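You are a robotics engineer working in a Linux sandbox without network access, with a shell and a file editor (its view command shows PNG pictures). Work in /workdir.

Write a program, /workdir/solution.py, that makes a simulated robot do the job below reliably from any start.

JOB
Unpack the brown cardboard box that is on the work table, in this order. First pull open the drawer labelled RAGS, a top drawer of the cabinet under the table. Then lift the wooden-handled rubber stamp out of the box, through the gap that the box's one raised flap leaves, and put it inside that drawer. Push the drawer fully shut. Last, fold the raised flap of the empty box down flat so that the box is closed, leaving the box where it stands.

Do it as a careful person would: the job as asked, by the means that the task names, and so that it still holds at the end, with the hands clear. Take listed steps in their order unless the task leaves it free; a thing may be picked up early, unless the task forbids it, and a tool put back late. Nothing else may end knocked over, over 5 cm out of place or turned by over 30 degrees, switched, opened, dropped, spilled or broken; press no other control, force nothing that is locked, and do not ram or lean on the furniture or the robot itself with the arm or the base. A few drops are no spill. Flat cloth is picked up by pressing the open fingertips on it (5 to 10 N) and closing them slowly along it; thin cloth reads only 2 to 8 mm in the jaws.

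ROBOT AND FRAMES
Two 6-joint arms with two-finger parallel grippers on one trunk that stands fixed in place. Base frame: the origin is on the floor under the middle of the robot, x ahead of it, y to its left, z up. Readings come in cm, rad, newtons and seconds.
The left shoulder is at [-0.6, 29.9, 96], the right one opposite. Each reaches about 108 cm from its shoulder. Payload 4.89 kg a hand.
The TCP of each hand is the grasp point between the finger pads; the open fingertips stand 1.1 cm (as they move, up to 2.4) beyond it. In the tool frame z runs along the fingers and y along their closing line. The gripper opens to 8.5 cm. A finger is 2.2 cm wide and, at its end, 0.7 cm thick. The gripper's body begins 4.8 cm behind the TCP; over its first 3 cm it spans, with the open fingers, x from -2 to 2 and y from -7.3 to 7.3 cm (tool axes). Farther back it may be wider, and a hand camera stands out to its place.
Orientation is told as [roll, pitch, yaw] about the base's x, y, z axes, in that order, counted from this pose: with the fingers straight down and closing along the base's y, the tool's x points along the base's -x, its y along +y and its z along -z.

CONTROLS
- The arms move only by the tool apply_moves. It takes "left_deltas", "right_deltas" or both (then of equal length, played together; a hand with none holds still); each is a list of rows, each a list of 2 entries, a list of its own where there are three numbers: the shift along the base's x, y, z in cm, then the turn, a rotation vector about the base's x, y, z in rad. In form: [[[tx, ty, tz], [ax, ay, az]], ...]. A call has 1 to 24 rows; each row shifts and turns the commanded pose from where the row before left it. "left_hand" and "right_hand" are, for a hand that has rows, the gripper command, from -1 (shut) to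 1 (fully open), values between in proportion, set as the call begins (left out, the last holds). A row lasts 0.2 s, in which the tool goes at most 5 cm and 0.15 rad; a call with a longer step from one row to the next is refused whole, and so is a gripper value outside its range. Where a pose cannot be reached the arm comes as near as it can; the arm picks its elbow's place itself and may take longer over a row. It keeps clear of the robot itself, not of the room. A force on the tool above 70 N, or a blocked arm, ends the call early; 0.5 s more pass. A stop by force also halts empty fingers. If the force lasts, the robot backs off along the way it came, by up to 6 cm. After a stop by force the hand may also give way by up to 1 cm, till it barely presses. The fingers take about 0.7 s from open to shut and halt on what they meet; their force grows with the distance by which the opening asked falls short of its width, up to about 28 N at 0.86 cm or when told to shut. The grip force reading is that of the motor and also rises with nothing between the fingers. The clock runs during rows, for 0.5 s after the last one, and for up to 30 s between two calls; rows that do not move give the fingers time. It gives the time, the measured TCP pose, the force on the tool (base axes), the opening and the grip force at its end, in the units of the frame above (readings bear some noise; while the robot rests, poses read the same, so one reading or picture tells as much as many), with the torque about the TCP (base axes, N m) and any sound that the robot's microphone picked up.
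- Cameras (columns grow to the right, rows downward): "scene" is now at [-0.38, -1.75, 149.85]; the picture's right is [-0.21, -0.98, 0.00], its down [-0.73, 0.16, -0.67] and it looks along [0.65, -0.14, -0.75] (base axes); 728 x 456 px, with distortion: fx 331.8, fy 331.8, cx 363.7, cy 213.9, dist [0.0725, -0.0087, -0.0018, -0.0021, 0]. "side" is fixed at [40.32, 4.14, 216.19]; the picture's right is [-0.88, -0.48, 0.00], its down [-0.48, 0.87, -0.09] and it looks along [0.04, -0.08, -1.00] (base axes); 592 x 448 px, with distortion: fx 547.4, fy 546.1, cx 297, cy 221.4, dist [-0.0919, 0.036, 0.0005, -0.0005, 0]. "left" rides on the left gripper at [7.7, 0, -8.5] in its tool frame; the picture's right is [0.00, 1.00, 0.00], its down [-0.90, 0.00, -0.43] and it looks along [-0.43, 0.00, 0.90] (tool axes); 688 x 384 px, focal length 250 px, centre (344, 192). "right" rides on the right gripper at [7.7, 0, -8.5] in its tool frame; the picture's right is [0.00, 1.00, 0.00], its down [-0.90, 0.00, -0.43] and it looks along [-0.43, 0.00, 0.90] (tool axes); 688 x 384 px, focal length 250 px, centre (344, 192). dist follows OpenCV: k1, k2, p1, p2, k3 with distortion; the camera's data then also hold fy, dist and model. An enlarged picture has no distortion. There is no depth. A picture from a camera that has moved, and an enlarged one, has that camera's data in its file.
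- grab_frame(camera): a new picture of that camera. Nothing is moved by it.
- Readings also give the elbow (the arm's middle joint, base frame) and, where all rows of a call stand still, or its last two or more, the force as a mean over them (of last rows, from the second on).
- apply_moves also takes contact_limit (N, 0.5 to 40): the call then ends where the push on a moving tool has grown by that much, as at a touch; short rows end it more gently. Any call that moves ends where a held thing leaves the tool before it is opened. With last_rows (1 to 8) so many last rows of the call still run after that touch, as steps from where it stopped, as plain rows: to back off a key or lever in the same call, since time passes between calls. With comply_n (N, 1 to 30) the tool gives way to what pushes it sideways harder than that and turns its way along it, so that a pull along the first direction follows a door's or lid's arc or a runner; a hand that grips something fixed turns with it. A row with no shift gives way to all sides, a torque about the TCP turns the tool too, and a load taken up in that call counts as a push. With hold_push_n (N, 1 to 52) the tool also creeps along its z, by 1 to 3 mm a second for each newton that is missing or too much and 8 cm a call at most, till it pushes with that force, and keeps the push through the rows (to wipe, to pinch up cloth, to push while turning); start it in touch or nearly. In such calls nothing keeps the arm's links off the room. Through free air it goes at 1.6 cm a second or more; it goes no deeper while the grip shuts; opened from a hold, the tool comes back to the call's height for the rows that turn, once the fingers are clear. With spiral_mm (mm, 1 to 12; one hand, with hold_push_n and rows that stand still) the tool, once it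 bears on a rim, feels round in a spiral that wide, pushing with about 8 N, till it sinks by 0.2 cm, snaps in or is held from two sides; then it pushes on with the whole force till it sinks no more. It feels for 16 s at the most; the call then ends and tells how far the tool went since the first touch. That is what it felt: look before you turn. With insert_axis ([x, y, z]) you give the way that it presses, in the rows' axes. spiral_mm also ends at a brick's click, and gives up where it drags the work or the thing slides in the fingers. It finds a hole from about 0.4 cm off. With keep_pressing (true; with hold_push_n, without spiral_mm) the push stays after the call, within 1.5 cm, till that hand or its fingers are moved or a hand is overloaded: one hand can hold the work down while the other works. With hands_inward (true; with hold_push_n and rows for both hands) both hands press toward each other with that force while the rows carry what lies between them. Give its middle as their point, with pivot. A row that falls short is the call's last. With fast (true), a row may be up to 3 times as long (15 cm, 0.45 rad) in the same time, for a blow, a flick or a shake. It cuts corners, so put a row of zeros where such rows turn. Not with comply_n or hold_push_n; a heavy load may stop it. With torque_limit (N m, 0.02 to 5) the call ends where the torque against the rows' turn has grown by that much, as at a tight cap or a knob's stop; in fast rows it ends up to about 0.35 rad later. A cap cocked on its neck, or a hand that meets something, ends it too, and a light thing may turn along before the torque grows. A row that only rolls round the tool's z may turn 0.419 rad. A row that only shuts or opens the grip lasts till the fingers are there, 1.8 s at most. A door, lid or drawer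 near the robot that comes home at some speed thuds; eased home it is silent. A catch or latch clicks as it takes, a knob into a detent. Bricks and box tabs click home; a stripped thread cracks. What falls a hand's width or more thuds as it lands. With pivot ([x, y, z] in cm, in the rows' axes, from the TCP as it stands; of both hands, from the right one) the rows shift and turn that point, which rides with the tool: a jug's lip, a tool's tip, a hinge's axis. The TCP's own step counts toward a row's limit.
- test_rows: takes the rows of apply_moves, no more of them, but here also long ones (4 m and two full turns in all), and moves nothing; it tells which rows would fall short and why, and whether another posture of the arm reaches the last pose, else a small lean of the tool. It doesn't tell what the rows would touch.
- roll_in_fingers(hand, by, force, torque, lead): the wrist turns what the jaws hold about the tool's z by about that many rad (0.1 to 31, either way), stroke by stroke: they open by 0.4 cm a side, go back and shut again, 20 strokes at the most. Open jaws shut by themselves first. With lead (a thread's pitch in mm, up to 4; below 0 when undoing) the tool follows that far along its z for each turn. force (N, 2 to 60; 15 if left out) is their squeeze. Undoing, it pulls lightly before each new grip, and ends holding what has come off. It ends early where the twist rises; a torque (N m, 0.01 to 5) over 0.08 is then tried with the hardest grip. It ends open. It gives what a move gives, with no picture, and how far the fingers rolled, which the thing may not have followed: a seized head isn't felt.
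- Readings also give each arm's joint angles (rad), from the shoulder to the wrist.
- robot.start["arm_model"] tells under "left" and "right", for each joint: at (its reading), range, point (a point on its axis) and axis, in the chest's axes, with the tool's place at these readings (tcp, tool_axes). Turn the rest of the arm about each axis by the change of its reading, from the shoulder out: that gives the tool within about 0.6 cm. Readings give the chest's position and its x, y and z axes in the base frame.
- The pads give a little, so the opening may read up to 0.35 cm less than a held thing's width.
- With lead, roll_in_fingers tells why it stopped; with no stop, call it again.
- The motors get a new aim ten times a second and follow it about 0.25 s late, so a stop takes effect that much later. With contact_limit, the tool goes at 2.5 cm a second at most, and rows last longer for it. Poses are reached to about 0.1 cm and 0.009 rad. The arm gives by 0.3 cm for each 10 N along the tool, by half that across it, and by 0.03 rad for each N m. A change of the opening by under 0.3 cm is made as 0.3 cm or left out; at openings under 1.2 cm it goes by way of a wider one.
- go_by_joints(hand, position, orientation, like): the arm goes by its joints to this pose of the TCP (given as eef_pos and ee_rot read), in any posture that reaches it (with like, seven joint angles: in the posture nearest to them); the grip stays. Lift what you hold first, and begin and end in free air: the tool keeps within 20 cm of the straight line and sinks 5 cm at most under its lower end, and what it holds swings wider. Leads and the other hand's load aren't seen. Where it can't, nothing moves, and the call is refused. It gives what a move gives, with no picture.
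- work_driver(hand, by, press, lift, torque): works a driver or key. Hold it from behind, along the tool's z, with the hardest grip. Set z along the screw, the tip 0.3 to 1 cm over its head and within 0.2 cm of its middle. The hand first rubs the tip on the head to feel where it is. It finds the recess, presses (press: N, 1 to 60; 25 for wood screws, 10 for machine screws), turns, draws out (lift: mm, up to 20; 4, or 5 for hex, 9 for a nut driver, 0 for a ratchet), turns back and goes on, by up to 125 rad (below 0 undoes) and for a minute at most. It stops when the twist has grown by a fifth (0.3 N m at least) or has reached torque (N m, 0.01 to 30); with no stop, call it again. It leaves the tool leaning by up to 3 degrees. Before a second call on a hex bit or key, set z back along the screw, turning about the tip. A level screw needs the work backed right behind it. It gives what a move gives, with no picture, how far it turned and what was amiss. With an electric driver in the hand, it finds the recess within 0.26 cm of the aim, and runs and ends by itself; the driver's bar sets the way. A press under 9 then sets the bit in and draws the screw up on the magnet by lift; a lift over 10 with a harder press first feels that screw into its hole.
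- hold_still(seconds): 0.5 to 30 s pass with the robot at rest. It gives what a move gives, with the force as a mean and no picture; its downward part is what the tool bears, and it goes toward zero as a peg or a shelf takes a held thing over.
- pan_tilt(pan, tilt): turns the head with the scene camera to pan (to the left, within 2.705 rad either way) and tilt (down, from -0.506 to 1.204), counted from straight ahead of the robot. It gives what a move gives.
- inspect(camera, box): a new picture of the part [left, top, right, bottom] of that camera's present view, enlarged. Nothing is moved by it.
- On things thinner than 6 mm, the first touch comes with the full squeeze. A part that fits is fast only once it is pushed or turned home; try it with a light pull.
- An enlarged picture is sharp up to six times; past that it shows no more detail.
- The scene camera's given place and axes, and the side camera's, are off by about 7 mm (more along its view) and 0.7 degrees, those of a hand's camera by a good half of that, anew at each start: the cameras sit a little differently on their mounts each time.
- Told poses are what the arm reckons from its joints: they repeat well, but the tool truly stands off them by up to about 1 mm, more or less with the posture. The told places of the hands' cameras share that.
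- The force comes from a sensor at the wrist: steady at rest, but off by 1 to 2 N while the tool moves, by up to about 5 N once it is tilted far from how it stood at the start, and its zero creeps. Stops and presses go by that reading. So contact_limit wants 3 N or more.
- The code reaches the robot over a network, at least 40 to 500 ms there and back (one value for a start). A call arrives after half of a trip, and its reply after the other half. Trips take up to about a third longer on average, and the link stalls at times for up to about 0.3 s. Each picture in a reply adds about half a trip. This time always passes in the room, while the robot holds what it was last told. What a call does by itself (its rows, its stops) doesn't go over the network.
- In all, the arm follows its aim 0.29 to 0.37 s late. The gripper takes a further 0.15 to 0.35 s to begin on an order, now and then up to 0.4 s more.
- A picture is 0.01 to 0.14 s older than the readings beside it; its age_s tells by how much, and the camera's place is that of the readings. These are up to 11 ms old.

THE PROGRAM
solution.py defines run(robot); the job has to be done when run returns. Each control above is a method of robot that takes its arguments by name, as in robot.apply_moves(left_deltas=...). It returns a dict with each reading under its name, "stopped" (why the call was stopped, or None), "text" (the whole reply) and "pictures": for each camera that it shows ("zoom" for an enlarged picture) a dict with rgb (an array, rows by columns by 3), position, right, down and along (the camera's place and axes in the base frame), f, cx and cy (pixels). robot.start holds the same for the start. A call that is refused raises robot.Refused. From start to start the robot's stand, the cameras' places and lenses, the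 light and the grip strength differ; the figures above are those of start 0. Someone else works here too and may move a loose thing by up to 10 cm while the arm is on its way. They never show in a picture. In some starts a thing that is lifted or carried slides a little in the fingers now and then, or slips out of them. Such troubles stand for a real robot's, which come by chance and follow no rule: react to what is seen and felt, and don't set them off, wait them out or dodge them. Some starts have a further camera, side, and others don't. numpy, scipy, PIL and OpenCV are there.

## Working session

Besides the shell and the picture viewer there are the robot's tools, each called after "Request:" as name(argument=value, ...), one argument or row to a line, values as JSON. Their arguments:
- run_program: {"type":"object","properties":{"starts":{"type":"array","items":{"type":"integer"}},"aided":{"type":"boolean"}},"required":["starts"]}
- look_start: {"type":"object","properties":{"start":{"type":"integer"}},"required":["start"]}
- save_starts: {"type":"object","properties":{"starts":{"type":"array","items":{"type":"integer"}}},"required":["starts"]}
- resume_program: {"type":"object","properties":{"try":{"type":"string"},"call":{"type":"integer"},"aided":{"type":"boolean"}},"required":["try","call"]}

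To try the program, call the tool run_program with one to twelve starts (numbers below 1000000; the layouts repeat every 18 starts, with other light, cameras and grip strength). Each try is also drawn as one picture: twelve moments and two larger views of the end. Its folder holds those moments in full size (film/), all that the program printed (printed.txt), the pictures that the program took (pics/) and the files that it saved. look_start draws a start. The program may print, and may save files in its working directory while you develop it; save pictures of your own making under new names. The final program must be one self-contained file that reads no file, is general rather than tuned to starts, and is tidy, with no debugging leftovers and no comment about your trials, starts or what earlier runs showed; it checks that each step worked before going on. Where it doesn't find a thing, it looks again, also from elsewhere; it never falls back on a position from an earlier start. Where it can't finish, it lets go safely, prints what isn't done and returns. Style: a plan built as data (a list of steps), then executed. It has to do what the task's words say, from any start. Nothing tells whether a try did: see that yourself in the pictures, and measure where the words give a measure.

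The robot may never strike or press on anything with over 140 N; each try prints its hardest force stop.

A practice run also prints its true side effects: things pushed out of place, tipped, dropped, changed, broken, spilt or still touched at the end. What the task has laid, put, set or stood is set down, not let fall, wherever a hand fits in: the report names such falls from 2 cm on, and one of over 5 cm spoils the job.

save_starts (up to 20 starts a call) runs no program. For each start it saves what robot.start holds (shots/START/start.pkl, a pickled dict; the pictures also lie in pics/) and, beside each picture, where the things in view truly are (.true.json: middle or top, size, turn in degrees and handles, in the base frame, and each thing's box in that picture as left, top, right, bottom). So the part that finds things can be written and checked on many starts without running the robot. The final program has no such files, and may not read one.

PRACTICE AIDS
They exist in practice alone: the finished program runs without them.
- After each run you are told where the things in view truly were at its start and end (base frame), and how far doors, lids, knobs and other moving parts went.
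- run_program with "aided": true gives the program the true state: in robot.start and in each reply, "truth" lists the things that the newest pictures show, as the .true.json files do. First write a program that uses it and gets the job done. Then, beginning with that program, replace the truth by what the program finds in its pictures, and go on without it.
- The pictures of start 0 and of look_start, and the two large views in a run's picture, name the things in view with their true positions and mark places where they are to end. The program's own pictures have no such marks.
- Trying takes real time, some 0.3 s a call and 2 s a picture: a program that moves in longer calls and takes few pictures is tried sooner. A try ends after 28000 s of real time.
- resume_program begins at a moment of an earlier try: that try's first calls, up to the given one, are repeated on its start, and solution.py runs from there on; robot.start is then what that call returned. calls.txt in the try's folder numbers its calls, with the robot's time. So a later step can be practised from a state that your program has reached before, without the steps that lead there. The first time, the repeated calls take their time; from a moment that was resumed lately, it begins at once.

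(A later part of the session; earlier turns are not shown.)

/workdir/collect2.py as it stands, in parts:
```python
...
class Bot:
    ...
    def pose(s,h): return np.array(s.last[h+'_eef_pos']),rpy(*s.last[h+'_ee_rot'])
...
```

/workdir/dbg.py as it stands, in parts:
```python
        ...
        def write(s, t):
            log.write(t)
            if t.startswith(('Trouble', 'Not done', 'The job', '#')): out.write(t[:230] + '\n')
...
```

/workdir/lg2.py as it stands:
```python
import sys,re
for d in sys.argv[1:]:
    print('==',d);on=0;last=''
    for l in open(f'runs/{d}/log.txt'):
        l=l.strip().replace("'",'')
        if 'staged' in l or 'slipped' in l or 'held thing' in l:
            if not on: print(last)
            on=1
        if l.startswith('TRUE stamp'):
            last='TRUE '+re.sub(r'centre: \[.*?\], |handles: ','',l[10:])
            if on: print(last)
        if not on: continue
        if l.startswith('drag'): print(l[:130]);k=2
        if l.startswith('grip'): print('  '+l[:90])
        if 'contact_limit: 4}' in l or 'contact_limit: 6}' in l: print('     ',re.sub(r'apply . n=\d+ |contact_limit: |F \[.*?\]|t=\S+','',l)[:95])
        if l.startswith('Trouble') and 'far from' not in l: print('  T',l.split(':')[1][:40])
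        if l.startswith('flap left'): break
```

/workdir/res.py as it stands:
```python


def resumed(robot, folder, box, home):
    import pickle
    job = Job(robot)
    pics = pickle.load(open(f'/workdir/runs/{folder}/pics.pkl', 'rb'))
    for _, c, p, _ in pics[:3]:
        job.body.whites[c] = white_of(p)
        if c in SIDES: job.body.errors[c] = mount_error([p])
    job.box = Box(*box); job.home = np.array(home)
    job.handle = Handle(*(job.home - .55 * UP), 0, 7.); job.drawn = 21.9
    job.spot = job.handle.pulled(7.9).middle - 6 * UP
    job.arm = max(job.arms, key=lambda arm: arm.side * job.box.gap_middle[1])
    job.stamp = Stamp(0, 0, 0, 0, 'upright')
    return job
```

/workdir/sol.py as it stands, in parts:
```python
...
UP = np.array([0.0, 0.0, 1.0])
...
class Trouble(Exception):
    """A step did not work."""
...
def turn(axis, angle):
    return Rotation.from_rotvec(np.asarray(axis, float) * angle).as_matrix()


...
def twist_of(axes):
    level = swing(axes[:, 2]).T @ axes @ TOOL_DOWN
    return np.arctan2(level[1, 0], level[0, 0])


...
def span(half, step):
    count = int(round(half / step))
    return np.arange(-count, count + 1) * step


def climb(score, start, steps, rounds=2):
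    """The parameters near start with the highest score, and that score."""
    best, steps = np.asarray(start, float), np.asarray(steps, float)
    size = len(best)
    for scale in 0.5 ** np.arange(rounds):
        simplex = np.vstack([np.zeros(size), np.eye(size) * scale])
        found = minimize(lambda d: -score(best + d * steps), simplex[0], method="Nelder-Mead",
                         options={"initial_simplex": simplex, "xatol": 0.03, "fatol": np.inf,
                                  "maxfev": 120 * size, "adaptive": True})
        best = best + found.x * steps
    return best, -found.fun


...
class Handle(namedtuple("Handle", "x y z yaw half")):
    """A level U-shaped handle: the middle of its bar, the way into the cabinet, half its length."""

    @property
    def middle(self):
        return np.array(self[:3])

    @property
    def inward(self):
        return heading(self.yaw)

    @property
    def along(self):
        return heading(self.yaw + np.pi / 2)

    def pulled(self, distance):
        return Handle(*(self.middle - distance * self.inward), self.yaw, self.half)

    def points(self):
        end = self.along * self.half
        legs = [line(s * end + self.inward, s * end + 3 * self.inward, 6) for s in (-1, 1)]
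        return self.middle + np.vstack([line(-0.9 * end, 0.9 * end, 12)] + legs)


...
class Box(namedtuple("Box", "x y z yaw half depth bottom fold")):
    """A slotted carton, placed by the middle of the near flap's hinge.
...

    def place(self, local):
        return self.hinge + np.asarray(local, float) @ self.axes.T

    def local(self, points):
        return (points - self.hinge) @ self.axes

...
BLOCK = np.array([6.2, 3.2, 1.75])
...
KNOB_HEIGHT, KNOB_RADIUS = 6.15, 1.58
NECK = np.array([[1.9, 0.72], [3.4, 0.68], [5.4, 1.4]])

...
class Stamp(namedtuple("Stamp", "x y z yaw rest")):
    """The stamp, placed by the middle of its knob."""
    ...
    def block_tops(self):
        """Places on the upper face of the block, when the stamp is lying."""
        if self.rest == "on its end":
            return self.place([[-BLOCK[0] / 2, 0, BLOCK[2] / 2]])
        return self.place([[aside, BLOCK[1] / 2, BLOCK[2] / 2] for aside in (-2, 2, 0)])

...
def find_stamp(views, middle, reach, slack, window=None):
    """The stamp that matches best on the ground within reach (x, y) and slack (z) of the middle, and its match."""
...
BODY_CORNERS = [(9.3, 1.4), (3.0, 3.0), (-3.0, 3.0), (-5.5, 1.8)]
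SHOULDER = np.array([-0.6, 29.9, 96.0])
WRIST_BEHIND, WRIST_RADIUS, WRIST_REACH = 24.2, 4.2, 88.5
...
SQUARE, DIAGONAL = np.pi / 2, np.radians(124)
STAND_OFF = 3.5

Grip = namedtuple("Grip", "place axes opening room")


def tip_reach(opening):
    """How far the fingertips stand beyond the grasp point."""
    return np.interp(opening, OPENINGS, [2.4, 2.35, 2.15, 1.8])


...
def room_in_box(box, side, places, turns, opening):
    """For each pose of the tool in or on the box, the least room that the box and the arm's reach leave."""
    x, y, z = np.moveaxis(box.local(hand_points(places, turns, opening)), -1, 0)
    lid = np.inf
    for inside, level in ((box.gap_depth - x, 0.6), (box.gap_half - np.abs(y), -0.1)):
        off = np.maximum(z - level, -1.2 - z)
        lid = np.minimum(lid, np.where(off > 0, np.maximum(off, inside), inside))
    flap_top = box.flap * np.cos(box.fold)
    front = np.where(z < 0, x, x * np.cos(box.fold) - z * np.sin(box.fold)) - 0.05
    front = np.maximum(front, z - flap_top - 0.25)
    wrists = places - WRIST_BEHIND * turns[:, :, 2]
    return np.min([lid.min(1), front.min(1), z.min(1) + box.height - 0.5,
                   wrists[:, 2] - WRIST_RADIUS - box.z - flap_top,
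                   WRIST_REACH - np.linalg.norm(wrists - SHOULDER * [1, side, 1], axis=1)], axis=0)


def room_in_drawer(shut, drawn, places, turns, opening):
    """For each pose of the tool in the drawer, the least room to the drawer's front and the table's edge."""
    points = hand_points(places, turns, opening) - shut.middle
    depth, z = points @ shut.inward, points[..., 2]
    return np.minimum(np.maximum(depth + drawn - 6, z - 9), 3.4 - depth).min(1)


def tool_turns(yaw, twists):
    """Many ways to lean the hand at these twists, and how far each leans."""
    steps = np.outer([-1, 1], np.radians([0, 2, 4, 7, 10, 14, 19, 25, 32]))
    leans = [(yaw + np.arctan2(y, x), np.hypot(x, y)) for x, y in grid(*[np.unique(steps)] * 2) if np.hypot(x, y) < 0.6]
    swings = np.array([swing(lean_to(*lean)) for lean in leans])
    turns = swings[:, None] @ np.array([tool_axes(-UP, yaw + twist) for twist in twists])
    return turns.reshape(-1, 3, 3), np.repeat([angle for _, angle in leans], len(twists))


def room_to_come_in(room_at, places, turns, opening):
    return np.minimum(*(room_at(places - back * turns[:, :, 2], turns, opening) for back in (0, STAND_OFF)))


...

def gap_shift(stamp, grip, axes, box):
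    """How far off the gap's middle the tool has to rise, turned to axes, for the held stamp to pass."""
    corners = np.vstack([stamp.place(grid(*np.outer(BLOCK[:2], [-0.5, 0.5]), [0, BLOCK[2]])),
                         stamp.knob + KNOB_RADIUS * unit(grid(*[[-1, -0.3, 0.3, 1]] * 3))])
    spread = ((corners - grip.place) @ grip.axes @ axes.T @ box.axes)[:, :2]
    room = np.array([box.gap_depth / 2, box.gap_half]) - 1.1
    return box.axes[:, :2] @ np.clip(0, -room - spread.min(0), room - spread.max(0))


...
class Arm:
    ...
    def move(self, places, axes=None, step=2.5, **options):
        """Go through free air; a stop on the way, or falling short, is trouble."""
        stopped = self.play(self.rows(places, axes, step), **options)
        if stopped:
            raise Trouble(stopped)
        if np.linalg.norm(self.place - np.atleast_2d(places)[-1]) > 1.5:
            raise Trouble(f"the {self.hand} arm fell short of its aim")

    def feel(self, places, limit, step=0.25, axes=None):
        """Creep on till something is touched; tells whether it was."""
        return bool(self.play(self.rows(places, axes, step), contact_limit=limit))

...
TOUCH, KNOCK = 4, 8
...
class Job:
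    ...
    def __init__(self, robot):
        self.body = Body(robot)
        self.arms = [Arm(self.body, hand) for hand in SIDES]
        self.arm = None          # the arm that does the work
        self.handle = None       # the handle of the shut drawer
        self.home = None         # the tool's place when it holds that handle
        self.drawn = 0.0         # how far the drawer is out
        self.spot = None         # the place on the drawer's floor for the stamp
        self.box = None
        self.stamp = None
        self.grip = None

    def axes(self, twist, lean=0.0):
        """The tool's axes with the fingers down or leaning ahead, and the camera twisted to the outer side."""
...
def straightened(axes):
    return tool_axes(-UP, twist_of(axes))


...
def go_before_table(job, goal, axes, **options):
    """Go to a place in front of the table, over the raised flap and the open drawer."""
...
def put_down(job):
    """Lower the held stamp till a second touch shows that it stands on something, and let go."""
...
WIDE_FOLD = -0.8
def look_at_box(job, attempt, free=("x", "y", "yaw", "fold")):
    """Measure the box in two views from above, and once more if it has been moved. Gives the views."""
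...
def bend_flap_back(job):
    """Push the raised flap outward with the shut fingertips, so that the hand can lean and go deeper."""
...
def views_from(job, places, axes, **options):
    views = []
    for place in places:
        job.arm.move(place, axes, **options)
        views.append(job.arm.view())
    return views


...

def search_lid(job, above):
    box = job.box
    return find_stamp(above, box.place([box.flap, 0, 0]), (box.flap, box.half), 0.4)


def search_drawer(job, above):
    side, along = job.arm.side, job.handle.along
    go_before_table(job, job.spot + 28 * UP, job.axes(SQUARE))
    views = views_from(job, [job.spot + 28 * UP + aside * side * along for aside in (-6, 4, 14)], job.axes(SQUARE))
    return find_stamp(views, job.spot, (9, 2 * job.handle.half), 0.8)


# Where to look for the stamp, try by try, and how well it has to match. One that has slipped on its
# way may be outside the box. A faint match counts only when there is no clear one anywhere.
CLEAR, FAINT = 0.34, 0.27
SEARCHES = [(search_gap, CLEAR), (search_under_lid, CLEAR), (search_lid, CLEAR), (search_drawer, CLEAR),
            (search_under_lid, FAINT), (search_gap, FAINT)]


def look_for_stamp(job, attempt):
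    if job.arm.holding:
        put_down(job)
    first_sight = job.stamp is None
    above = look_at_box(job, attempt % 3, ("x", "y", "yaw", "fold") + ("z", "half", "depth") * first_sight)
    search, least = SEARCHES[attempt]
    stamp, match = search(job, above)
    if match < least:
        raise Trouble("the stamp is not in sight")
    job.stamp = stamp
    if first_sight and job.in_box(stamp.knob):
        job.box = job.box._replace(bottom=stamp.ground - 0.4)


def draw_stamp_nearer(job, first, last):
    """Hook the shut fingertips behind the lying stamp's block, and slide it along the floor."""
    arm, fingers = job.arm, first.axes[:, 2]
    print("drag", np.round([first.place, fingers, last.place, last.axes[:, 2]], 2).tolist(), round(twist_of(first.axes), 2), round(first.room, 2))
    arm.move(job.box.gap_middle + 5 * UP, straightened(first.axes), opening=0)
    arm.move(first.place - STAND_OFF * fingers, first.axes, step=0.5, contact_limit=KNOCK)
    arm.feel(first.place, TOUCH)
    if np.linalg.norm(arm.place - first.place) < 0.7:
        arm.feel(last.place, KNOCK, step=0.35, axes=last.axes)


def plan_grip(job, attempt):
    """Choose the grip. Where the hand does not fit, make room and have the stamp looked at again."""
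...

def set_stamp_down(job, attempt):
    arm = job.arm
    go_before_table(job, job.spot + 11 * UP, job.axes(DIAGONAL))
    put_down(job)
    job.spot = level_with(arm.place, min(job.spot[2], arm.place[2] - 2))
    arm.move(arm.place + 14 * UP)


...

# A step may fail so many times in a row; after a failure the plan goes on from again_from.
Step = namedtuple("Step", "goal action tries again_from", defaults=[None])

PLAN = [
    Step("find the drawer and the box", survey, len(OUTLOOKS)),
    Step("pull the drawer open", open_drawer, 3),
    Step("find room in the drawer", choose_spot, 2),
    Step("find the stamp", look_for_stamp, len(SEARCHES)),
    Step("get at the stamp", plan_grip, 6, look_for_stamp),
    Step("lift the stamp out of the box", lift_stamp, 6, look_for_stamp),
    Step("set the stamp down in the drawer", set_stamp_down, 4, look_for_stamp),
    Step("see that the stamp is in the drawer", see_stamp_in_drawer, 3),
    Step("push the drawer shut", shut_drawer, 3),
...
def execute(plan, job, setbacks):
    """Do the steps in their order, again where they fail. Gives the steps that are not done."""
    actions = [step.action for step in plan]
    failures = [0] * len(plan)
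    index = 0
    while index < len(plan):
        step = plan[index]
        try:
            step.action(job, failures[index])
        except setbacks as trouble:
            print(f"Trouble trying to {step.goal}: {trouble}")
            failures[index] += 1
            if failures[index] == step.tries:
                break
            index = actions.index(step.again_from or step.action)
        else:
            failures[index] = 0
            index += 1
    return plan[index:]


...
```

View /tmp/a.png

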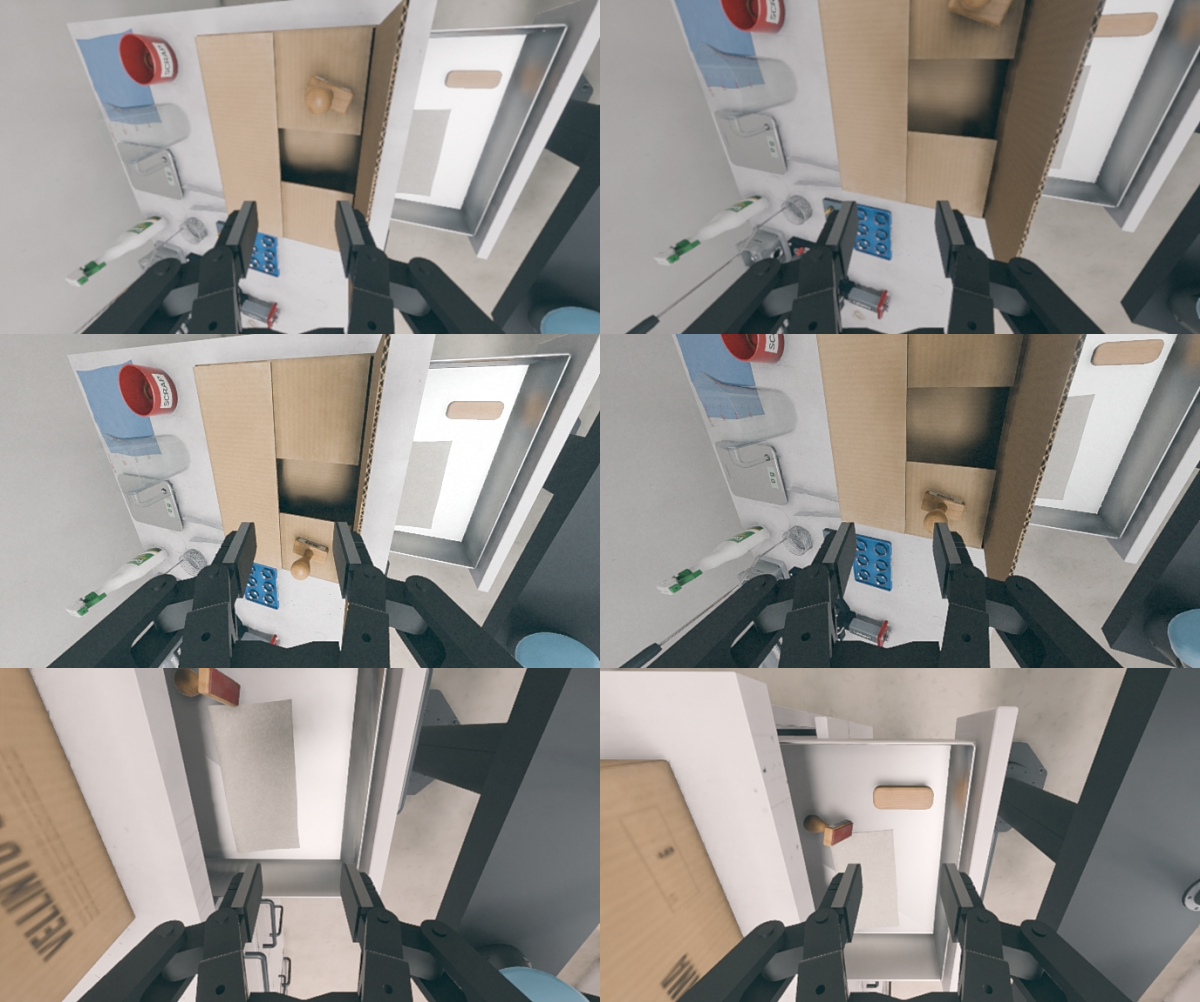

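```bash
cd /workdir; python lg2.py 025_start3 | cut -c1-120
```

```text
== 025_start3
TRUE {yaw: 0.0, tilt: 0, [[74.0, 4.0, 100.7]]}
  T  stopped in row 6 (left hand)
TRUE {yaw: -30.0, tilt: 89, [[70.3, -5.0, 96.2]]}
  grip [[71.48, 1.05, 98.74], [-0.12, -0.24, -0.96]] -0.91 4.1959798504743 -1.52
  T  the flap was in the way
  grip [[71.46, 1.04, 98.74], [-0.12, -0.24, -0.96]] -0.91 4.1959798504743 -1.49
drag [[70.17, -0.75, 98.73], [-0.32, -0.32, -0.89], [72.92, 7.5, 98.97], [-0.07, 0.12, -0.99]] 1.57 -0.27
       {4} at [70.36, -0.51, 99.53] [0.342, 0.325, 1.625]  op 0.0 stopped in row 13 (left hand): the 
TRUE {yaw: -31.0, tilt: 89, [[70.2, -5.0, 96.2]]}
  grip [[71.39, 1.11, 98.74], [-0.12, -0.24, -0.96]] -0.9 4.1959798504743 -1.39
drag [[70.0, -0.6, 98.73], [-0.32, -0.32, -0.89], [72.78, 7.5, 98.97], [-0.04, 0.12, -0.99]] 1.58 -0.28
       {4} at [70.23, -0.5, 99.37] [0.342, 0.323, 1.628]  op 0.0 stopped in row 14 (left hand): the f
TRUE {yaw: -72.0, tilt: 89, [[70.4, 1.8, 96.2]]}
  grip [[74.48, 5.33, 99.04], [0.17, 0.12, -0.98]] -1.0 3.6660080095480505 0.3
       {4} at [74.47, 5.23, 99.37] [0.21, 0.011, -0.998]  op 3.72 stopped in row 10 (left hand): the 
  T  the fingers missed the stamp
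TRUE {yaw: -57.0, tilt: 89, [[72.4, 1.2, 96.2]]}
  grip [[75.16, 5.62, 98.7], [0.32, 0.12, -0.94]] -1.0 4.1959798504743 0.04
       {4} at [74.15, 5.22, 101.93] [0.337, -0.071, -1.007]  op 4.2 stopped in row 3 (left hand): the
  T  the hand met something on its way to th
TRUE {yaw: -57.0, tilt: 89, [[72.3, 1.2, 96.2]]}
  grip [[75.08, 5.77, 98.78], [0.32, 0.07, -0.94]] -1.1 3.6660080095480505 0.1
       {4} at [73.91, 5.48, 102.22] [0.325, -0.078, -1.111]  op 3.67 stopped in row 3 (left hand): th
  T  the hand met something on its way to th
TRUE {yaw: -58.0, tilt: 89, [[72.2, 1.2, 96.2]]}
  grip [[75.07, 5.59, 98.81], [0.24, 0.12, -0.96]] -1.0 3.6660080095480505 0.01
       {4} at [75.1, 5.58, 98.91] [0.272, -0.023, -1.004]  op 3.67
  T  stopped in row 5 (left hand)
TRUE {yaw: -88.0, tilt: 89, [[71.9, 4.2, 96.2]]}
  grip [[76.32, 6.39, 98.64], [0.42, 0.07, -0.9]] -1.53 4.1959798504743 -0.54
  T  the hand has no room
  grip [[76.36, 6.39, 98.64], [0.42, 0.07, -0.9]] -1.53 4.1959798504743 -0.54
  T  the hand has no room
  grip [[76.26, 6.51, 98.64], [0.42, 0.07, -0.9]] -1.52 4.1959798504743 -0.46
drag [[74.45, 6.86, 98.92], [0.24, 0.0, -0.97], [74.78, 6.59, 98.92], [0.24, 0.0, -0.97]] -1.56 0.39
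       {4} at [74.53, 6.92, 98.89] [0.241, 0.0, -1.559]  op 0.0
  grip [[76.35, 6.39, 98.64], [0.42, 0.07, -0.9]] -1.52 4.1959798504743 -0.55
  T  the hand has no room
  grip [[76.34, 6.4, 98.64], [0.42, 0.07, -0.9]] -1.53 4.1959798504743 -0.54
  T  the hand has no room
  grip [[76.35, 6.53, 98.64], [0.42, 0.07, -0.9]] -1.52 4.1959798504743 -0.57
  T  the hand has no room
```

```bash
cd /workdir; n=$(grep -n "held thing left" runs/025_start3/log.txt | sed -n 3p | cut -d: -f1); sed -n "$((n-10)),$((n))p" runs/025_start3/log.txt | cut -c1-150| sed 's/apply l //; s/contact_limit/cl/; s/left_hand/lh/'; echo; n=$(grep -n "held thing left" runs/025_start3/log.txt | sed -n 1p | cut -d: -f1); sed -n "$((n-4)),$((n))p" runs/025_start3/log.txt | cut -c1-150| sed 's/apply l //; s/contact_limit/cl/; s/left_hand/lh/'; echo; grep -B3 "fingers missed" runs/025_start3/log.txt | cut -c1-150;  grep "^box" runs/025_start3/log.txt | sed -n '2,8p'; grep -l "held thing left" runs/*/log.txt
```

```text
   pic 39 grab_frame {'camera': 'left'}
stamp [72.11, 1.3, 95.89, 5.28] on its side 0.47
grip [[75.07, 5.59, 98.81], [0.24, 0.12, -0.96]] -1.0 3.6660080095480505 0.01
  t=386.5 n=10 {'lh': -0.14} at [72.76, 4.25, 108.7] [-0.002, 0.0, -1.0] F [1.2, -0.5, -0.6] op 3.67 
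  t=390.3 n=14 {'cl': 8} at [74.32, 5.16, 102.06] [0.272, -0.023, -1.004] F [0.6, -0.7, 0.3] op 3.67 
  t=393.3 n=10 {'cl': 4} at [75.1, 5.58, 98.91] [0.272, -0.023, -1.004] F [1.1, -1.0, 0.0] op 3.67 
  t=396.1 n=7 {'lh': -1.0} at [75.09, 5.57, 98.92] [0.273, -0.021, -1.004] F [1.0, -1.0, 0.6] op 1.84 
  t=397.5 n=2 {'cl': 8} at [74.83, 5.46, 99.71] [0.273, -0.021, -1.004] F [1.1, -0.3, -0.7] op 1.84 
  t=400.3 n=8 {'cl': 8} at [74.33, 5.64, 103.42] [-0.004, -0.008, -1.578] F [0.5, -0.7, -0.5] op 1.84 
  t=405.5 n=21 {'cl': 8} at [74.35, 5.61, 113.88] [0.0, 0.0, -1.567] F [1.0, -0.2, -1.3] op 1.84 
  t=407.4 n=6 {} at [73.53, 5.61, 125.35] [0.281, -0.002, -1.569] F [1.2, -0.3, -0.8] op 0.0 stopped in row 5 (left hand): the held thing left

  t=79.9 n=7 {'lh': -1.0} at [73.99, 4.13, 100.81] [0.023, 0.019, -2.161] F [0.4, -0.6, 0.5] op 3.12 
  t=81.3 n=2 {'cl': 8} at [73.98, 4.14, 101.74] [0.03, 0.025, -2.169] F [0.5, -0.6, -0.8] op 3.12 
  t=83.5 n=6 {'cl': 8} at [73.32, 4.23, 103.39] [-0.002, -0.002, -1.571] F [0.8, -0.7, -1.0] op 3.12 
  t=88.9 n=22 {'cl': 8} at [73.33, 4.25, 113.87] [0.007, -0.002, -1.573] F [0.2, -0.8, -1.0] op 3.12 
  t=91.0 n=6 {} at [72.43, 4.28, 126.54] [0.305, -0.002, -1.572] F [0.8, 0.4, -0.5] op 0.0 stopped in row 6 (left hand): the held thing left t

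  t=273.2 apply l n=10 {'contact_limit': 4} at [74.47, 5.23, 99.37] [0.21, 0.011, -0.998] F [0.2, -0.6, 0.6] op 3.72 stopped in row 10 (left hand): th
  t=276.4 apply l n=7 {'left_hand': -1.0} at [74.46, 5.19, 99.76] [0.213, 0.007, -0.999] F [-0.4, -1.0, 7.5] op 0.0 
  t=279.9 apply l n=7 {'left_hand': -0.14} at [74.45, 5.18, 99.8] [0.213, 0.007, -0.999] F [0.3, -0.6, 0.2] op 3.67 
Trouble trying to lift the stamp out of the box: the fingers missed the stamp
box [66.8, 4.32, 105.39, -0.01, 18.22, 26.64, 94.01, -0.09] 0.46
box [66.79, 4.25, 105.39, 0.0, 18.22, 26.64, 94.01, -0.76] 0.46
box [66.6, 4.19, 105.39, 0.01, 18.22, 26.64, 94.01, -0.76] 0.45
box [66.48, 4.15, 105.39, 0.01, 18.22, 26.64, 94.01, -0.77] 0.47
box [66.47, 4.19, 105.39, 0.01, 18.22, 26.64, 94.01, -0.77] 0.44
box [66.31, 4.14, 105.39, 0.02, 18.22, 26.64, 94.01, -0.77] 0.45
box [66.25, 4.19, 105.39, 0.01, 18.22, 26.64, 94.01, -0.79] 0.44
runs/008_start10/log.txt
runs/008_start4/log.txt
runs/014_start26/log.txt
runs/014_start31/log.txt
runs/018_start2/log.txt
runs/018_start4/log.txt
runs/019_start4/log.txt
runs/020_start3/log.txt
runs/021_start3/log.txt
runs/025_start3/log.txt
```

```bash
cd /workdir; for f in $(grep -l "held thing left" runs/*/log.txt); do grep "^  t=.*held thing left" $f | sed "s|^|${f:5:11} |" | cut -c1-110 | sed 's/apply . //; s/contact_limit/cl/'; done; ls runs | wc -l; grep -L "held thing left" runs/*/log.txt | wc -l
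```

```text
014_start26   t=68.0 n=14 {'cl': 8} at [68.46, -6.07, 114.26] [-0.005, -0.002, 2.096] F [0.
014_start31   t=76.1 n=8 {'cl': 8} at [64.04, -6.46, 104.88] [-0.072, -0.124, 2.1] F [0.0, 
018_start2/   t=117.7 n=22 {'cl': 8} at [73.58, -6.0, 111.47] [-0.004, 0.001, 1.576] F [-0.
018_start4/   t=67.5 n=22 {'cl': 8} at [68.59, -6.15, 109.08] [0.0, 0.0, 1.573] F [-0.3, -0
019_start4/   t=74.4 n=11 {} at [68.67, -6.15, 106.31] [0.003, 0.002, 1.571] F [-0.1, -0.1, 0.6] op 0.
020_start3/   t=135.0 n=21 {'cl': 8} at [73.51, 4.35, 107.2] [-0.002, 0.003, -1.572] F [0.6
021_start3/   t=236.1 n=10 {'cl': 8} at [72.94, 5.9, 102.52] [-0.011, 0.014, -1.477] F [0.4
025_start3/   t=91.0 n=6 {} at [72.43, 4.28, 126.54] [0.305, -0.002, -1.572] F [0.8, 0.4, -0.5] op 0.0
025_start3/   t=407.4 n=6 {} at [73.53, 5.61, 125.35] [0.281, -0.002, -1.569] F [1.2, -0.3, -0.8] op 0
95
70
```

```bash
cd /workdir; cp -r src /tmp/src_025; python - <<'E'
p='src/e_grasp.py';s=open(p).read()
a=s.index('def room_in_drawer');b=s.index('def tool_turns')
s=s[:a]+s[b:]
a=s.index('def room_to_come_in');b=s.index('def gap_shift')
new='''def best_pose(box, side, places, turns, opening, costs):
    """Of these poses, the one that best joins room to come in and low cost. Gives its merit too."""
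    room = np.minimum(*(room_in_box(box, side, places - back * turns[:, :, 2], turns, opening)
                        for back in (0, STAND_OFF)))
    merits = 6 * np.minimum(room, AMPLE_ROOM) - costs
    best = merits.argmax()
    return merits[best], Pose(places[best], turns[best], opening, room[best])


def holds(stamp, turns):
    """The ways to hold the stamp, the firmest first: the tool's places, the turns that suit, the opening."""
    across, closing, fingers = np.moveaxis(turns, 2, 0)
    along = np.abs(closing @ stamp.axes[:, 2])

    def by_knob(back, aside, off_centre, least_opening):
        places = stamp.knob - back * fingers + aside * across + off_centre * closing
        return places, along < 0.6, least_opening + 2 * abs(off_centre)

    def by_block(top, skew):
        opening = (BLOCK[2] + 2 * TIP_HALF[0] * np.sin(skew)) / np.cos(skew) + 1.4
        return top - 0.4 * UP - (tip_reach(opening) - 0.5) * fingers, along > np.cos(skew), opening

    if stamp.rest == "upright":
        return [by_knob(0.2, 0, 0, 4.7), by_knob(0.9, 0, 0, 4.2), *(by_knob(1.5, a, 0, 3.9) for a in (0, -0.7, 0.7))]
    return [*(by_block(top, skew) for skew in (0.2, 0.35, 0.5) for top in stamp.block_tops),
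            *(by_knob(1.7, aside, off, 3.9) for off in sorted(span(1.2, 0.4), key=abs) for aside in (0, -0.7, 0.7))]


def best_grip(stamp, box, side):
    """The grip that best joins a firm hold, an easy pose and room for the hand."""
    twists = DIAGONAL + np.radians(np.arange(-72, 37, 6))
    turns, leans = tool_turns(box.yaw, -side * twists)
    costs = 2 * leans + 0.3 * np.resize(np.abs(twists - DIAGONAL), len(leans))
    per_rank = 0.4 if stamp.rest == "upright" else 0.01
    return best_of(best_pose(box, side, places[suits], turns[suits], opening, costs[suits] + per_rank * rank)
                   for rank, (places, suits, opening) in enumerate(holds(stamp, turns)) if suits.any())


def awkwardness(stamp, box):
    """How far the lying stamp is from where the hand can take it by its block or knob; up to 1 is good."""
    block, knob = (stamp.place([[0, 0, BLOCK[2] / 2], [0, 0, KNOB_HEIGHT]]) - box.gap_middle) @ box.axes
    slant = np.arccos(min(abs(stamp.axes[:, 2] @ box.axes[:, 0]), 1))
    return min(np.linalg.norm([block[0] / 2.2, block[1] / 3.2, (slant - 0.6) / 0.4]),
               np.linalg.norm([knob[0] / 1.8, knob[1] / 1.2, (np.pi / 2 - slant) / 0.5]) + 0.3)


def best_push(stamp, box, side):
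    """The first and last pose of shut fingertips that slide the lying stamp to where it is less awkward, or None."""
    def beside(point, inward, twists, cost):
        turns, leans = tool_turns(box.yaw, twists)
        x, y, z = np.moveaxis(inward @ turns, 1, 0)
        off = np.abs(x) * TIP_HALF[0] + np.abs(y) * TIP_HALF[1] + np.maximum(-z, 0) + 0.3
        places = point - np.outer(off, inward) - tip_reach(0) * turns[:, :, 2]
        return best_pose(box, side, places, turns, 0, leans + cost)

    options = []
    for point, inward in stamp.flanks:
        merit, first = beside(point, inward, np.radians([-115, -90, -65, 65, 90, 115]), 0)
        strokes = []
        for slant, length in product(span(0.7, 0.35), (1.5, 2.5, 3.5, 5, 7)):
            shift = length * turn(UP, slant) @ inward
            after = stamp.pushed(point, shift)
            if abs(after.yaw - stamp.yaw - slant) < 0.8 and awkwardness(after, box) < awkwardness(stamp, box) - 0.2:
                strokes.append((awkwardness(after, box), shift))
        for cost, shift in sorted(strokes, key=lambda stroke: stroke[0])[:4]:
            more, last = beside(point + shift + 0.3 * inward, inward, [twist_of(first.axes) - box.yaw], cost)
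            if min(first.room, last.room) > -0.3:
                options.append((merit + more, (first, last)))
    return best_of(options) if options else None


'''
s=s[:a]+new+s[b:]
s=s.replace('''STAND_OFF = 3.5

Grip = namedtuple("Grip", "place axes opening room")
''','''STAND_OFF = 3.5
AMPLE_ROOM = 0.3

Pose = namedtuple("Pose", "place axes opening room")
''')
s=s.replace('''SHOULDER = np''','''TIP_HALF = (1.1, 0.7)
SHOULDER = np''')
s=s.replace("For each pose of the tool in or on the box,","For each pose of the tool in the box,")
open(p,'w').write(s)

p='src/a_head.py';s=open(p).read()
s=s.replace('''def climb(''','''def best_of(options):
    """Of pairs of a score and a thing, the thing that scores highest."""
    return max(options, key=lambda option: option[0])[1]


def climb(''')
open(p,'w').write(s)

p='src/d_stamp.py';s=open(p).read()
s=s.replace('''NECK = np''','''FRICTION_MIDDLE, FRICTION_RADIUS = 2.4, 2.6
NECK = np''')
s=s.replace('''    def place(self, local):
''','''    @property
    def flanks(self):
        """Points where it can be pushed when it lies on its side, each with the way into it."""
        across, _, handle = self.axes.T
        return [(self.place([s * x, y, z]), way) for s in (-1, 1) for (x, y, z), way in (
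            ((2.1, 0.7, 0), handle), ((2.1, 0.7, BLOCK[2]), -handle), ((BLOCK[0] / 2, 0.7, BLOCK[2] / 2), -s * across),
            ((1.1, 0, 3.6), -s * across), ((KNOB_RADIUS, 0.1, KNOB_HEIGHT), -s * across))]

    def pushed(self, point, shift):
        """The lying stamp after this point of it is shifted: it swings towards trailing behind the point."""
        lever = (point - self.place([0, 0, FRICTION_MIDDLE])) * [1, 1, 0]
        before = np.arctan2(np.cross(shift, lever)[2], shift @ lever)
        decay = np.linalg.norm(shift) * np.linalg.norm(lever) / (FRICTION_RADIUS ** 2 + lever @ lever)
        angle = 2 * np.arctan(np.tan(before / 2) * np.exp(-decay)) - before
        return Stamp(*(point + shift + turn(UP, angle) @ (self.knob - point)), self.yaw + angle, self.rest)

    def place(self, local):
''')
open(p,'w').write(s)

p='src/g_steps.py';s=open(p).read()
a=s.index('def search_lid');b=s.index('def set_stamp_down')
new='''def search_drawer(job, above):
    """Look at a slant, so that the drawer shows under the table's edge too."""
    handle, axes = job.handle, job.axes(SQUARE, 0.45)
    station = job.spot + 24 * UP - 6 * handle.inward
    go_before_table(job, station, axes)
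    views = views_from(job, [station + aside * job.arm.side * handle.along for aside in (-8, 2, 12)], axes)
    return find_stamp(views, job.spot + 7 * handle.inward, (13, 2.2 * handle.half), 0.8)


# Where to look for the stamp, try by try, and how well it has to match. One that has slipped on its
# way may be in the drawer. A faint match counts only when there is no clear one anywhere.
CLEAR, FAINT = 0.34, 0.28
SEARCHES = [(search_gap, CLEAR), (search_under_lid, CLEAR), (search_drawer, CLEAR),
            (search_under_lid, FAINT), (search_gap, FAINT)]


def look_for_stamp(job, attempt):
    if job.arm.holding:
        put_down(job)
    first_sight = job.stamp is None
    above = look_at_box(job, attempt % 3, ("x", "y", "yaw", "fold") + ("z", "half", "depth") * first_sight)
    search, least = SEARCHES[attempt]
    stamp, match = search(job, above)
    if match < least:
        raise Trouble("the stamp is not in sight")
    job.stamp = stamp
    if first_sight and not seen_in_drawer(job):
        job.box = job.box._replace(bottom=stamp.ground - 0.4)


def seen_in_drawer(job):
    return job.stamp.z < job.handle.z + 6


def reach_in(job, pose):
    """Take the fingers through the gap to this pose; tells whether they got there."""
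    arm = job.arm
    arm.move(job.box.gap_middle + 3.3 * UP, straightened(pose.axes), opening=pose.opening)
    if not arm.feel(pose.place - STAND_OFF * pose.axes[:, 2], KNOCK, step=0.5, axes=pose.axes):
        arm.feel(pose.place, TOUCH, step=0.35)
    return np.linalg.norm(arm.place - pose.place) < 0.9


def plan_grip(job, attempt):
    """Choose the grip. Where the hand does not fit, make room and have the stamp looked at again."""
    box, stamp, arm = job.box, job.stamp, job.arm
    job.grip = best_grip(stamp, box, arm.side)
    g = job.grip; print("grip", np.round([g.place, g.axes[:, 2]], 2).tolist(), round(twist_of(g.axes), 2), round(g.opening, 1), round(g.room, 2))
    if job.grip.room >= job.wanted_room:
        return
    if box.fold > WIDE_FOLD + 0.25:
        bend_flap_back(job)
        raise Trouble("the flap was in the way")
    push = best_push(stamp, box, arm.side) if stamp.rest == "on its side" else None
    if push:
        first, last = push
        print("drag", np.round([first.place, first.axes[:, 2], last.place, last.axes[:, 2]], 2).tolist(), round(twist_of(first.axes), 2), round(first.room, 2))
        if reach_in(job, first):
            arm.feel(last.place, KNOCK, step=0.35, axes=last.axes)
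        raise Trouble("the stamp lay out of the hand's reach")
    if job.grip.room < -0.3:
        raise Trouble("the hand has no room")


def lift_stamp(job, attempt):
    arm, box, grip, axes = job.arm, job.box, job.grip, job.axes(SQUARE)
    if not reach_in(job, grip):
        job.wanted_room = AMPLE_ROOM
        raise Trouble("the hand met something on its way to the stamp")
    arm.grip(0)
    if not arm.holding or arm.opening > grip.opening - 0.3:
        arm.grip(grip.opening)
        raise Trouble("the fingers missed the stamp")
    mouth = box.gap_middle + gap_shift(job.stamp, grip, axes, box)
    for place, axes in (grip.place - grip.axes[:, 2], grip.axes), (mouth - 2 * UP, axes), (mouth + 8.5 * UP, axes):
        caught = arm.feel(place, KNOCK, step=0.5, axes=axes)
        if not arm.holding:
            raise Trouble("the stamp has slipped out of the fingers")
        if caught:
            raise Trouble("the stamp has caught on something")


'''
s=s[:a]+new+s[b:]
s=s.replace('''        self.grip = None
''','''        self.grip = None
        self.wanted_room = 0.15  # the room that the hand should have in the box
''')
open(p,'w').write(s)

p='src/h_plan.py';s=open(p).read()
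s=s.replace('''# A step may fail so many times in a row; after a failure the plan goes on from again_from.
Step = namedtuple("Step", "goal action tries again_from", defaults=[None])
''','''# A step may fail so many times in a row; after a failure the plan goes on from again_from.
# It is passed over where needless_if holds.
Step = namedtuple("Step", "goal action tries again_from needless_if", defaults=[None, None])
''')
s=s.replace('''plan_grip, 6, look_for_stamp),''','''plan_grip, 8, look_for_stamp, seen_in_drawer),''')
s=s.replace('''lift_stamp, 6, look_for_stamp),''','''lift_stamp, 6, look_for_stamp, seen_in_drawer),''')
s=s.replace('''set_stamp_down, 4, look_for_stamp),''','''set_stamp_down, 4, look_for_stamp, seen_in_drawer),''')
s=s.replace('''see_stamp_in_drawer, 3),''','''see_stamp_in_drawer, 3, None, seen_in_drawer),''')
s=s.replace('''            step.action(job, failures[index])
''','''            if not (step.needless_if and step.needless_if(job)):
                step.action(job, failures[index])
''')
open(p,'w').write(s)
E
sh build.sh
cat > t_p.py <<'E'
from sol import *
from multiprocessing import Pool
import time
cv2.setNumThreads(1)
box=Box(61.95,-6.05,105.55,0,18.28,26.68,94.1,-.78)
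def f(seed):
    rng=np.random.default_rng(seed);yaw=rng.uniform(-np.pi,np.pi)
    st=Stamp(0,0,96.2,yaw,'on its side'); h=st.axes[:,2]
    b=np.r_[rng.normal(0,1.5,2),0]+h*rng.uniform(-1,3.5)
    off=(box.gap_middle+b-st.block_tops[-1])*[1,1,0]
    st=st._replace(x=off[0],y=off[1])
    if box.local(st.knob)[0]<1.9 or box.local(st.place([[-3.1,0,0],[3.1,0,0]]))[:,0].min()<.3: return None
    T=0
    for n in range(6):
        t0=time.process_time();g=best_grip(st,box,-1)
        if g.room>=.15: return n,b,h,T,g.room
        p=best_push(st,box,-1);T=max(T,time.process_time()-t0)
        if p is None: return (-1 if g.room>-.1 else -2),b,h,T,g.room
        tips=[q.place+2.4*q.axes[:,2] for q in p]
        pt,way=min(st.flanks,key=lambda f:np.linalg.norm(f[0]-f[1]*1.4-tips[0]))
        sh=(tips[1]-tips[0]-.3*way)*[1,1,0]
        st=st.pushed(pt,sh*rng.uniform(.7,1.05))
    return 9,b,h,T,g.room
if __name__=='__main__':
    R=[r for r in Pool(4).map(f,range(110)) if r]
    print({k:sum(r[0]==k for r in R) for k in sorted(set(r[0] for r in R))},'time',max(r[3] for r in R))
    for r in R:
        if r[0] in(-1,-2,9): print(r[0],r[1][:2].round(1),r[2][:2].round(1),round(r[4],2))
E
nproc; time OMP_NUM_THREADS=1 python t_p.py
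```

```text
2
{-2: 7, 0: 39, 1: 34, 2: 5} time 3.9962579290000004
-2 [ 2.8 -4.5] [ 0.2 -1. ] -2.2
-2 [-1.9  5.8] [-0.  1.] -2.9
-2 [-1.4  4.5] [-0.1  1. ] -1.99
-2 [ 4.  -3.7] [ 0.4 -0.9] -2.04
-2 [4.7 2.2] [0.9 0.3] -0.92
-2 [1.6 5.1] [0. 1.] -2.17
-2 [ 4.8 -2.2] [ 0.9 -0.5] -0.83
real	2m13.159s
user	3m56.243s
sys	0m24.293s
```

```bash
cd /workdir; grep -n " 91.0 s\| 407.4 s" runs/025_start3/calls.txt; grep "comply_n': 3" runs/025_start3/log.txt | cut -c1-110; cat > exp.py <<'E'
def run(robot):
    job = resumed(robot, '025_start3', (66.8, 4.32, 105.39, -0.01, 18.22, 26.64, 94.01, -0.76), [56.05, 5.4, 81.66])
    print('staged')
    print('#', [s.goal for s in execute(PLAN[3:], job, (Trouble, robot.Refused))])
E
cat sol.py res.py exp.py dbg.py > solution.py; sed -i "s/if 'contact_limit: 4}' in l or 'contact_limit: 6}' in l:/if 'contact_limit: 4}' in l or ('contact_limit: 8}' in l and 'stopped' in l):/; s/'far from' not in l/'reach' not in l/" lg2.py
```

```text
37:37 91.0 s apply_moves
143:143 407.4 s apply_moves
  t=27.7 apply l n=7 {'left_hand': -1.0, 'comply_n': 3} at [56.01, 5.74, 81.73] [0.731, 0.002, -1.572] F [0.8,
```

Request:
resume_program(
  try="025_start3",
  call=143,
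  aided=true,
)

```text
start 3: the program ran to its end; ended at 1110 s after 245 calls; force stops 0; side effects: carton front is still touched; picture: runs/026_start3/film.png
truly, at the start (base frame, cm): rag drawer middle [74.4, 5.5, 80.0], slid to 0.0 (shut 0.0, open 40.0); rubber stamp middle [74.0, 4.0, 98.5], turned 0.0 degrees; cardboard box front flap middle [66.1, 4.0, 112.2], turned to 6.0 degrees (shut -90.0, open 60.0)
truly, at the end (base frame, cm): rag drawer middle [52.4, 5.5, 80.0], slid to 21.97 (shut 0.0, open 40.0); rubber stamp middle [72.2, -1.5, 96.2], turned -91.0 degrees; rag drawer top [62.0, 5.5, 75.7], turned 0.0 degrees; cardboard box front flap middle [60.0, 4.1, 109.0], turned to 60.0 degrees (shut -90.0, open 60.0); cardboard box middle [78.9, 4.0, 99.6], turned -91.0 degrees; cardboard box right flap middle [78.8, -7.6, 105.2], turned to -90.0 degrees (shut -90.0, open 60.0); cardboard box back flap middle [85.5, 3.9, 105.7], turned to -90.0 degrees (shut -90.0, open 60.0); cardboard box left flap middle [79.0, 15.6, 105.3], turned to -89.6 degrees (shut -90.0, open 60.0); masking tape middle [78.0, -6.0, 76.9], turned 0.0 degrees; shop rag middle [54.9, 12.0, 75.8], its own corners [[49.5, -0.4, 75.8], [49.7, -0.3, 76.0], [48.8, 23.6, 76.0], [48.5, 23.6, 75.8]], 52% lying open; nail brush middle [48.0, -7.0, 77.4], turned 0.0 degrees; steel tongs middle [101.4, 27.6, 95.2], turned 2.0 degrees; card drawer middle [74.4, 5.5, 64.0], slid to 0.0 (shut 0.0, open 40.0); valve seat ring middle [90.5, 36.6, 94.9], turned 0.0 degrees; measuring jug middle [115.5, 5.0, 101.2], turned 90.0 degrees; valve seat ring middle [96.4, 36.7, 94.9], turned 20.0 degrees
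truly, parts that move: rag drawer slides from 0 (shut) to 400 (open) mm: 0 at the start, 0 to 219.7 on the way, 219.7 at the end; cardboard box front flap turns from -90 (shut) to 60 (open) degrees: 6 at the start, 6 to 60 on the way, 60 at the end; cardboard box left flap turns from -90 (shut) to 60 (open) degrees: -90 at the start, -90 to -89.3 on the way, -89.6 at the end; cardboard box right flap turns from -90 (shut) to 60 (open) degrees: -90 at the start, -90 to -90 on the way, -90 at the end; cardboard box back flap turns from -90 (shut) to 60 (open) degrees: -90 at the start, -90 to -90 on the way, -90 at the end; card drawer slides from 0 (shut) to 400 (open) mm: 0 at the start, 0 to 0 on the way, 0 at the end
Trouble trying to get at the stamp: the stamp lay out of the hand's reach
Trouble trying to get at the stamp: the stamp lay out of the hand's reach
Trouble trying to get at the stamp: the stamp lay out of the hand's reach
Trouble trying to get at the stamp: the stamp lay out of the hand's reach
Trouble trying to get at the stamp: the stamp lay out of the hand's reach
Trouble trying to get at the stamp: the stamp lay out of the hand's reach
Trouble trying to get at the stamp: the stamp lay out of the hand's reach
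Trouble trying to lift the stamp out of the box: the stamp has slipped out of the fingers
Trouble trying to lift the stamp out of the box: the fingers missed the stamp
Trouble trying to lift the stamp out of the box: the hand met something on its way to the stamp
Trouble trying to get at the stamp: the stamp lay out of the hand's reach
Trouble trying to lift the stamp out of the box: the hand met something on its way to the stamp
Trouble trying to get at the stamp: the stamp lay out of the hand's reach
Trouble trying to lift the stamp out of the box: the stamp has slipped out of the fingers
Trouble trying to get at the stamp: the stamp lay out of the hand's reach
Trouble trying to lift the stamp out of the box: the hand met something on its way to the stamp
#
```

```bash
cd /workdir; python lg2.py 026_start3 | cut -c1-140
```

```text
== 026_start3

TRUE {yaw: -88.0, tilt: 89, [[71.9, 4.2, 96.2]]}
  grip [[76.38, 6.44, 98.99], [0.42, 0.12, -0.9]] -1.53 4.6 -0.78
drag [[72.18, 1.48, 98.78], [-0.07, -0.04, -1.0], [71.47, 4.05, 98.75], [-0.17, -0.0, -0.98]] -1.56 0.4
       {4} at [72.28, 1.5, 98.79] [-0.066, -0.038, -1.557]  op 0.0
TRUE {yaw: -109.0, tilt: 89, [[71.8, 6.7, 96.2]]}
  grip [[76.2, 5.18, 98.6], [0.42, 0.04, -0.91]] -2.15 4.6 -0.2
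drag [[71.35, 3.9, 98.35], [-0.17, -0.04, -0.98], [71.39, 5.52, 98.35], [-0.17, 0.07, -0.98]] 1.15 0.37
       {4} at [71.37, 3.96, 98.36] [0.143, 0.105, 1.152]  op 0.0
TRUE {yaw: -120.0, tilt: 89, [[72.2, 8.0, 96.2]]}
  grip [[75.44, 3.93, 98.73], [0.33, -0.03, -0.94]] -2.16 4.1 0.12
drag [[75.16, 8.79, 98.03], [0.32, 0.32, -0.89], [73.16, 4.64, 98.28], [0.07, 0.0, -1.0]] -1.56 -0.04
       {4} at [75.16, 8.83, 97.87] [0.344, 0.327, -1.506]  op 0.0
TRUE {yaw: -97.0, tilt: 89, [[70.3, 3.1, 96.2]]}
  grip [[75.13, 4.63, 98.66], [0.33, -0.03, -0.94]] -2.05 4.6 0.13
drag [[72.48, 0.62, 98.25], [-0.03, -0.17, -0.98], [72.05, 3.08, 98.28], [-0.07, -0.0, -1.0]] 1.58 0.38
       {4} at [72.48, 0.6, 98.31] [0.037, 0.176, 1.581]  op 0.0
TRUE {yaw: -111.0, tilt: 89, [[70.4, 5.8, 96.2]]}
  grip [[74.88, 4.15, 98.77], [0.24, 0.0, -0.97]] -2.15 4.1 0.09
drag [[75.99, 1.6, 98.75], [0.42, -0.11, -0.9], [73.77, 2.32, 98.95], [0.17, 0.0, -0.98]] 1.58 0.04
       {8} at [74.47, 2.09, 102.03] [-0.426, 0.115, 1.551]  op 0.0 stopped in row 15 (left hand): the
TRUE {yaw: -111.0, tilt: 89, [[70.2, 5.8, 96.2]]}
  grip [[74.69, 4.19, 98.77], [0.24, -0.03, -0.97]] -2.16 4.1 0.09
drag [[75.79, 1.58, 98.75], [0.42, -0.12, -0.9], [73.58, 2.3, 98.95], [0.17, 0.0, -0.98]] 1.58 0.06
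       {8} at [74.21, 2.06, 101.94] [-0.435, 0.119, 1.55]  op 0.0 stopped in row 15 (left hand): the 
TRUE {yaw: -111.0, tilt: 89, [[69.9, 5.8, 96.2]]}
  grip [[74.38, 4.18, 98.77], [0.24, -0.03, -0.97]] -2.16 4.1 0.09
drag [[75.48, 1.57, 98.75], [0.42, -0.12, -0.9], [73.27, 2.29, 98.95], [0.17, 0.0, -0.98]] 1.57 0.06
       {4} at [75.18, 1.6, 99.87] [-0.45, 0.122, 1.546]  op 0.0 stopped in row 11 (left hand): the fo
TRUE {yaw: -113.0, tilt: 89, [[69.9, 6.0, 96.2]]}
  grip [[74.35, 4.17, 98.77], [0.24, 0.03, -0.97]] -2.17 4.1 0.22
       {4} at [74.18, 4.12, 99.55] [0.183, 0.168, -2.157]  op 4.04 stopped in row 10 (left hand): the
       {8} at [73.88, 4.24, 102.18] [0.072, 0.026, -1.766]  op 0.0 stopped in row 6 (left hand): the 
  T  the stamp has slipped out of the finger
TRUE {yaw: -117.0, tilt: 89, [[70.0, 5.7, 96.2]]}
  grip [[74.2, 3.56, 98.77], [0.24, -0.07, -0.97]] -2.17 4.1 0.34
       {4} at [74.05, 3.59, 99.57] [0.237, 0.074, -2.166]  op 4.04 stopped in row 10 (left hand): the
  T  the fingers missed the stamp
TRUE {yaw: -130.0, tilt: 89, [[71.2, 6.0, 96.2]]}
  grip [[74.67, 3.07, 98.72], [0.32, -0.12, -0.94]] -2.17 4.1 0.23
       {4} at [73.72, 3.43, 101.62] [0.341, 0.081, -2.157]  op 4.08 stopped in row 3 (left hand): the
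  T  the hand met something on its way to th
  grip [[74.63, 3.08, 98.64], [0.32, -0.17, -0.93]] -2.17 4.6 0.09
drag [[74.35, 6.72, 98.22], [0.24, -0.0, -0.97], [73.14, 5.47, 98.25], [0.12, 0.12, -0.99]] -1.58 0.18
       {4} at [74.38, 6.78, 98.18] [0.242, -0.003, -1.58]  op 0.0
TRUE {yaw: -122.0, tilt: 89, [[70.2, 5.2, 96.2]]}
  grip [[74.2, 2.88, 98.75], [0.24, -0.17, -0.96]] -2.17 4.1 0.33
       {4} at [74.04, 2.99, 99.65] [0.302, -0.009, -2.178]  op 4.04 stopped in row 11 (left hand): th
  T  the hand met something on its way to th
  grip [[74.23, 2.83, 98.75], [0.24, -0.17, -0.96]] -2.17 4.1 0.23
drag [[74.99, -0.08, 98.79], [0.32, -0.24, -0.92], [73.43, 1.57, 98.95], [0.17, -0.0, -0.98]] 1.56 0.05
       {4} at [75.08, -0.0, 99.05] [-0.338, 0.241, 1.524]  op 0.0 stopped in row 11 (left hand): the 
TRUE {yaw: -134.0, tilt: 89, [[69.1, 7.6, 96.2]]}
  grip [[72.78, 4.16, 98.88], [0.07, -0.0, -1.0]] -2.17 3.6 0.32
       {4} at [72.73, 4.21, 99.18] [0.056, 0.04, -2.171]  op 3.64 stopped in row 10 (left hand): the 
       {8} at [73.77, 4.22, 103.43] [-0.003, 0.002, -1.574]  op 0.0 stopped in row 8 (left hand): the
  T  the stamp has slipped out of the finger
TRUE {yaw: -91.0, tilt: 89, [[68.5, 4.2, 96.2]]}
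  grip [[73.41, 4.5, 98.93], [0.17, -0.04, -0.98]] -1.13 4.6 0.03
drag [[75.09, 6.55, 99.06], [0.33, -0.0, -0.95], [71.95, 6.54, 99.18], [-0.07, 0.0, -1.0]] -1.58 0.3
       {4} at [75.15, 6.57, 98.99] [0.328, 0.0, -1.585]  op 0.0
TRUE {yaw: -91.0, tilt: 89, [[70.1, -1.5, 96.2]]}
  grip [[74.72, 0.88, 98.92], [0.32, -0.12, -0.94]] -1.65 4.1 -0.01
       {4} at [73.74, 1.26, 101.91] [0.333, -0.101, -1.67]  op 4.04 stopped in row 3 (left hand): the
  T  the hand met something on its way to th
```

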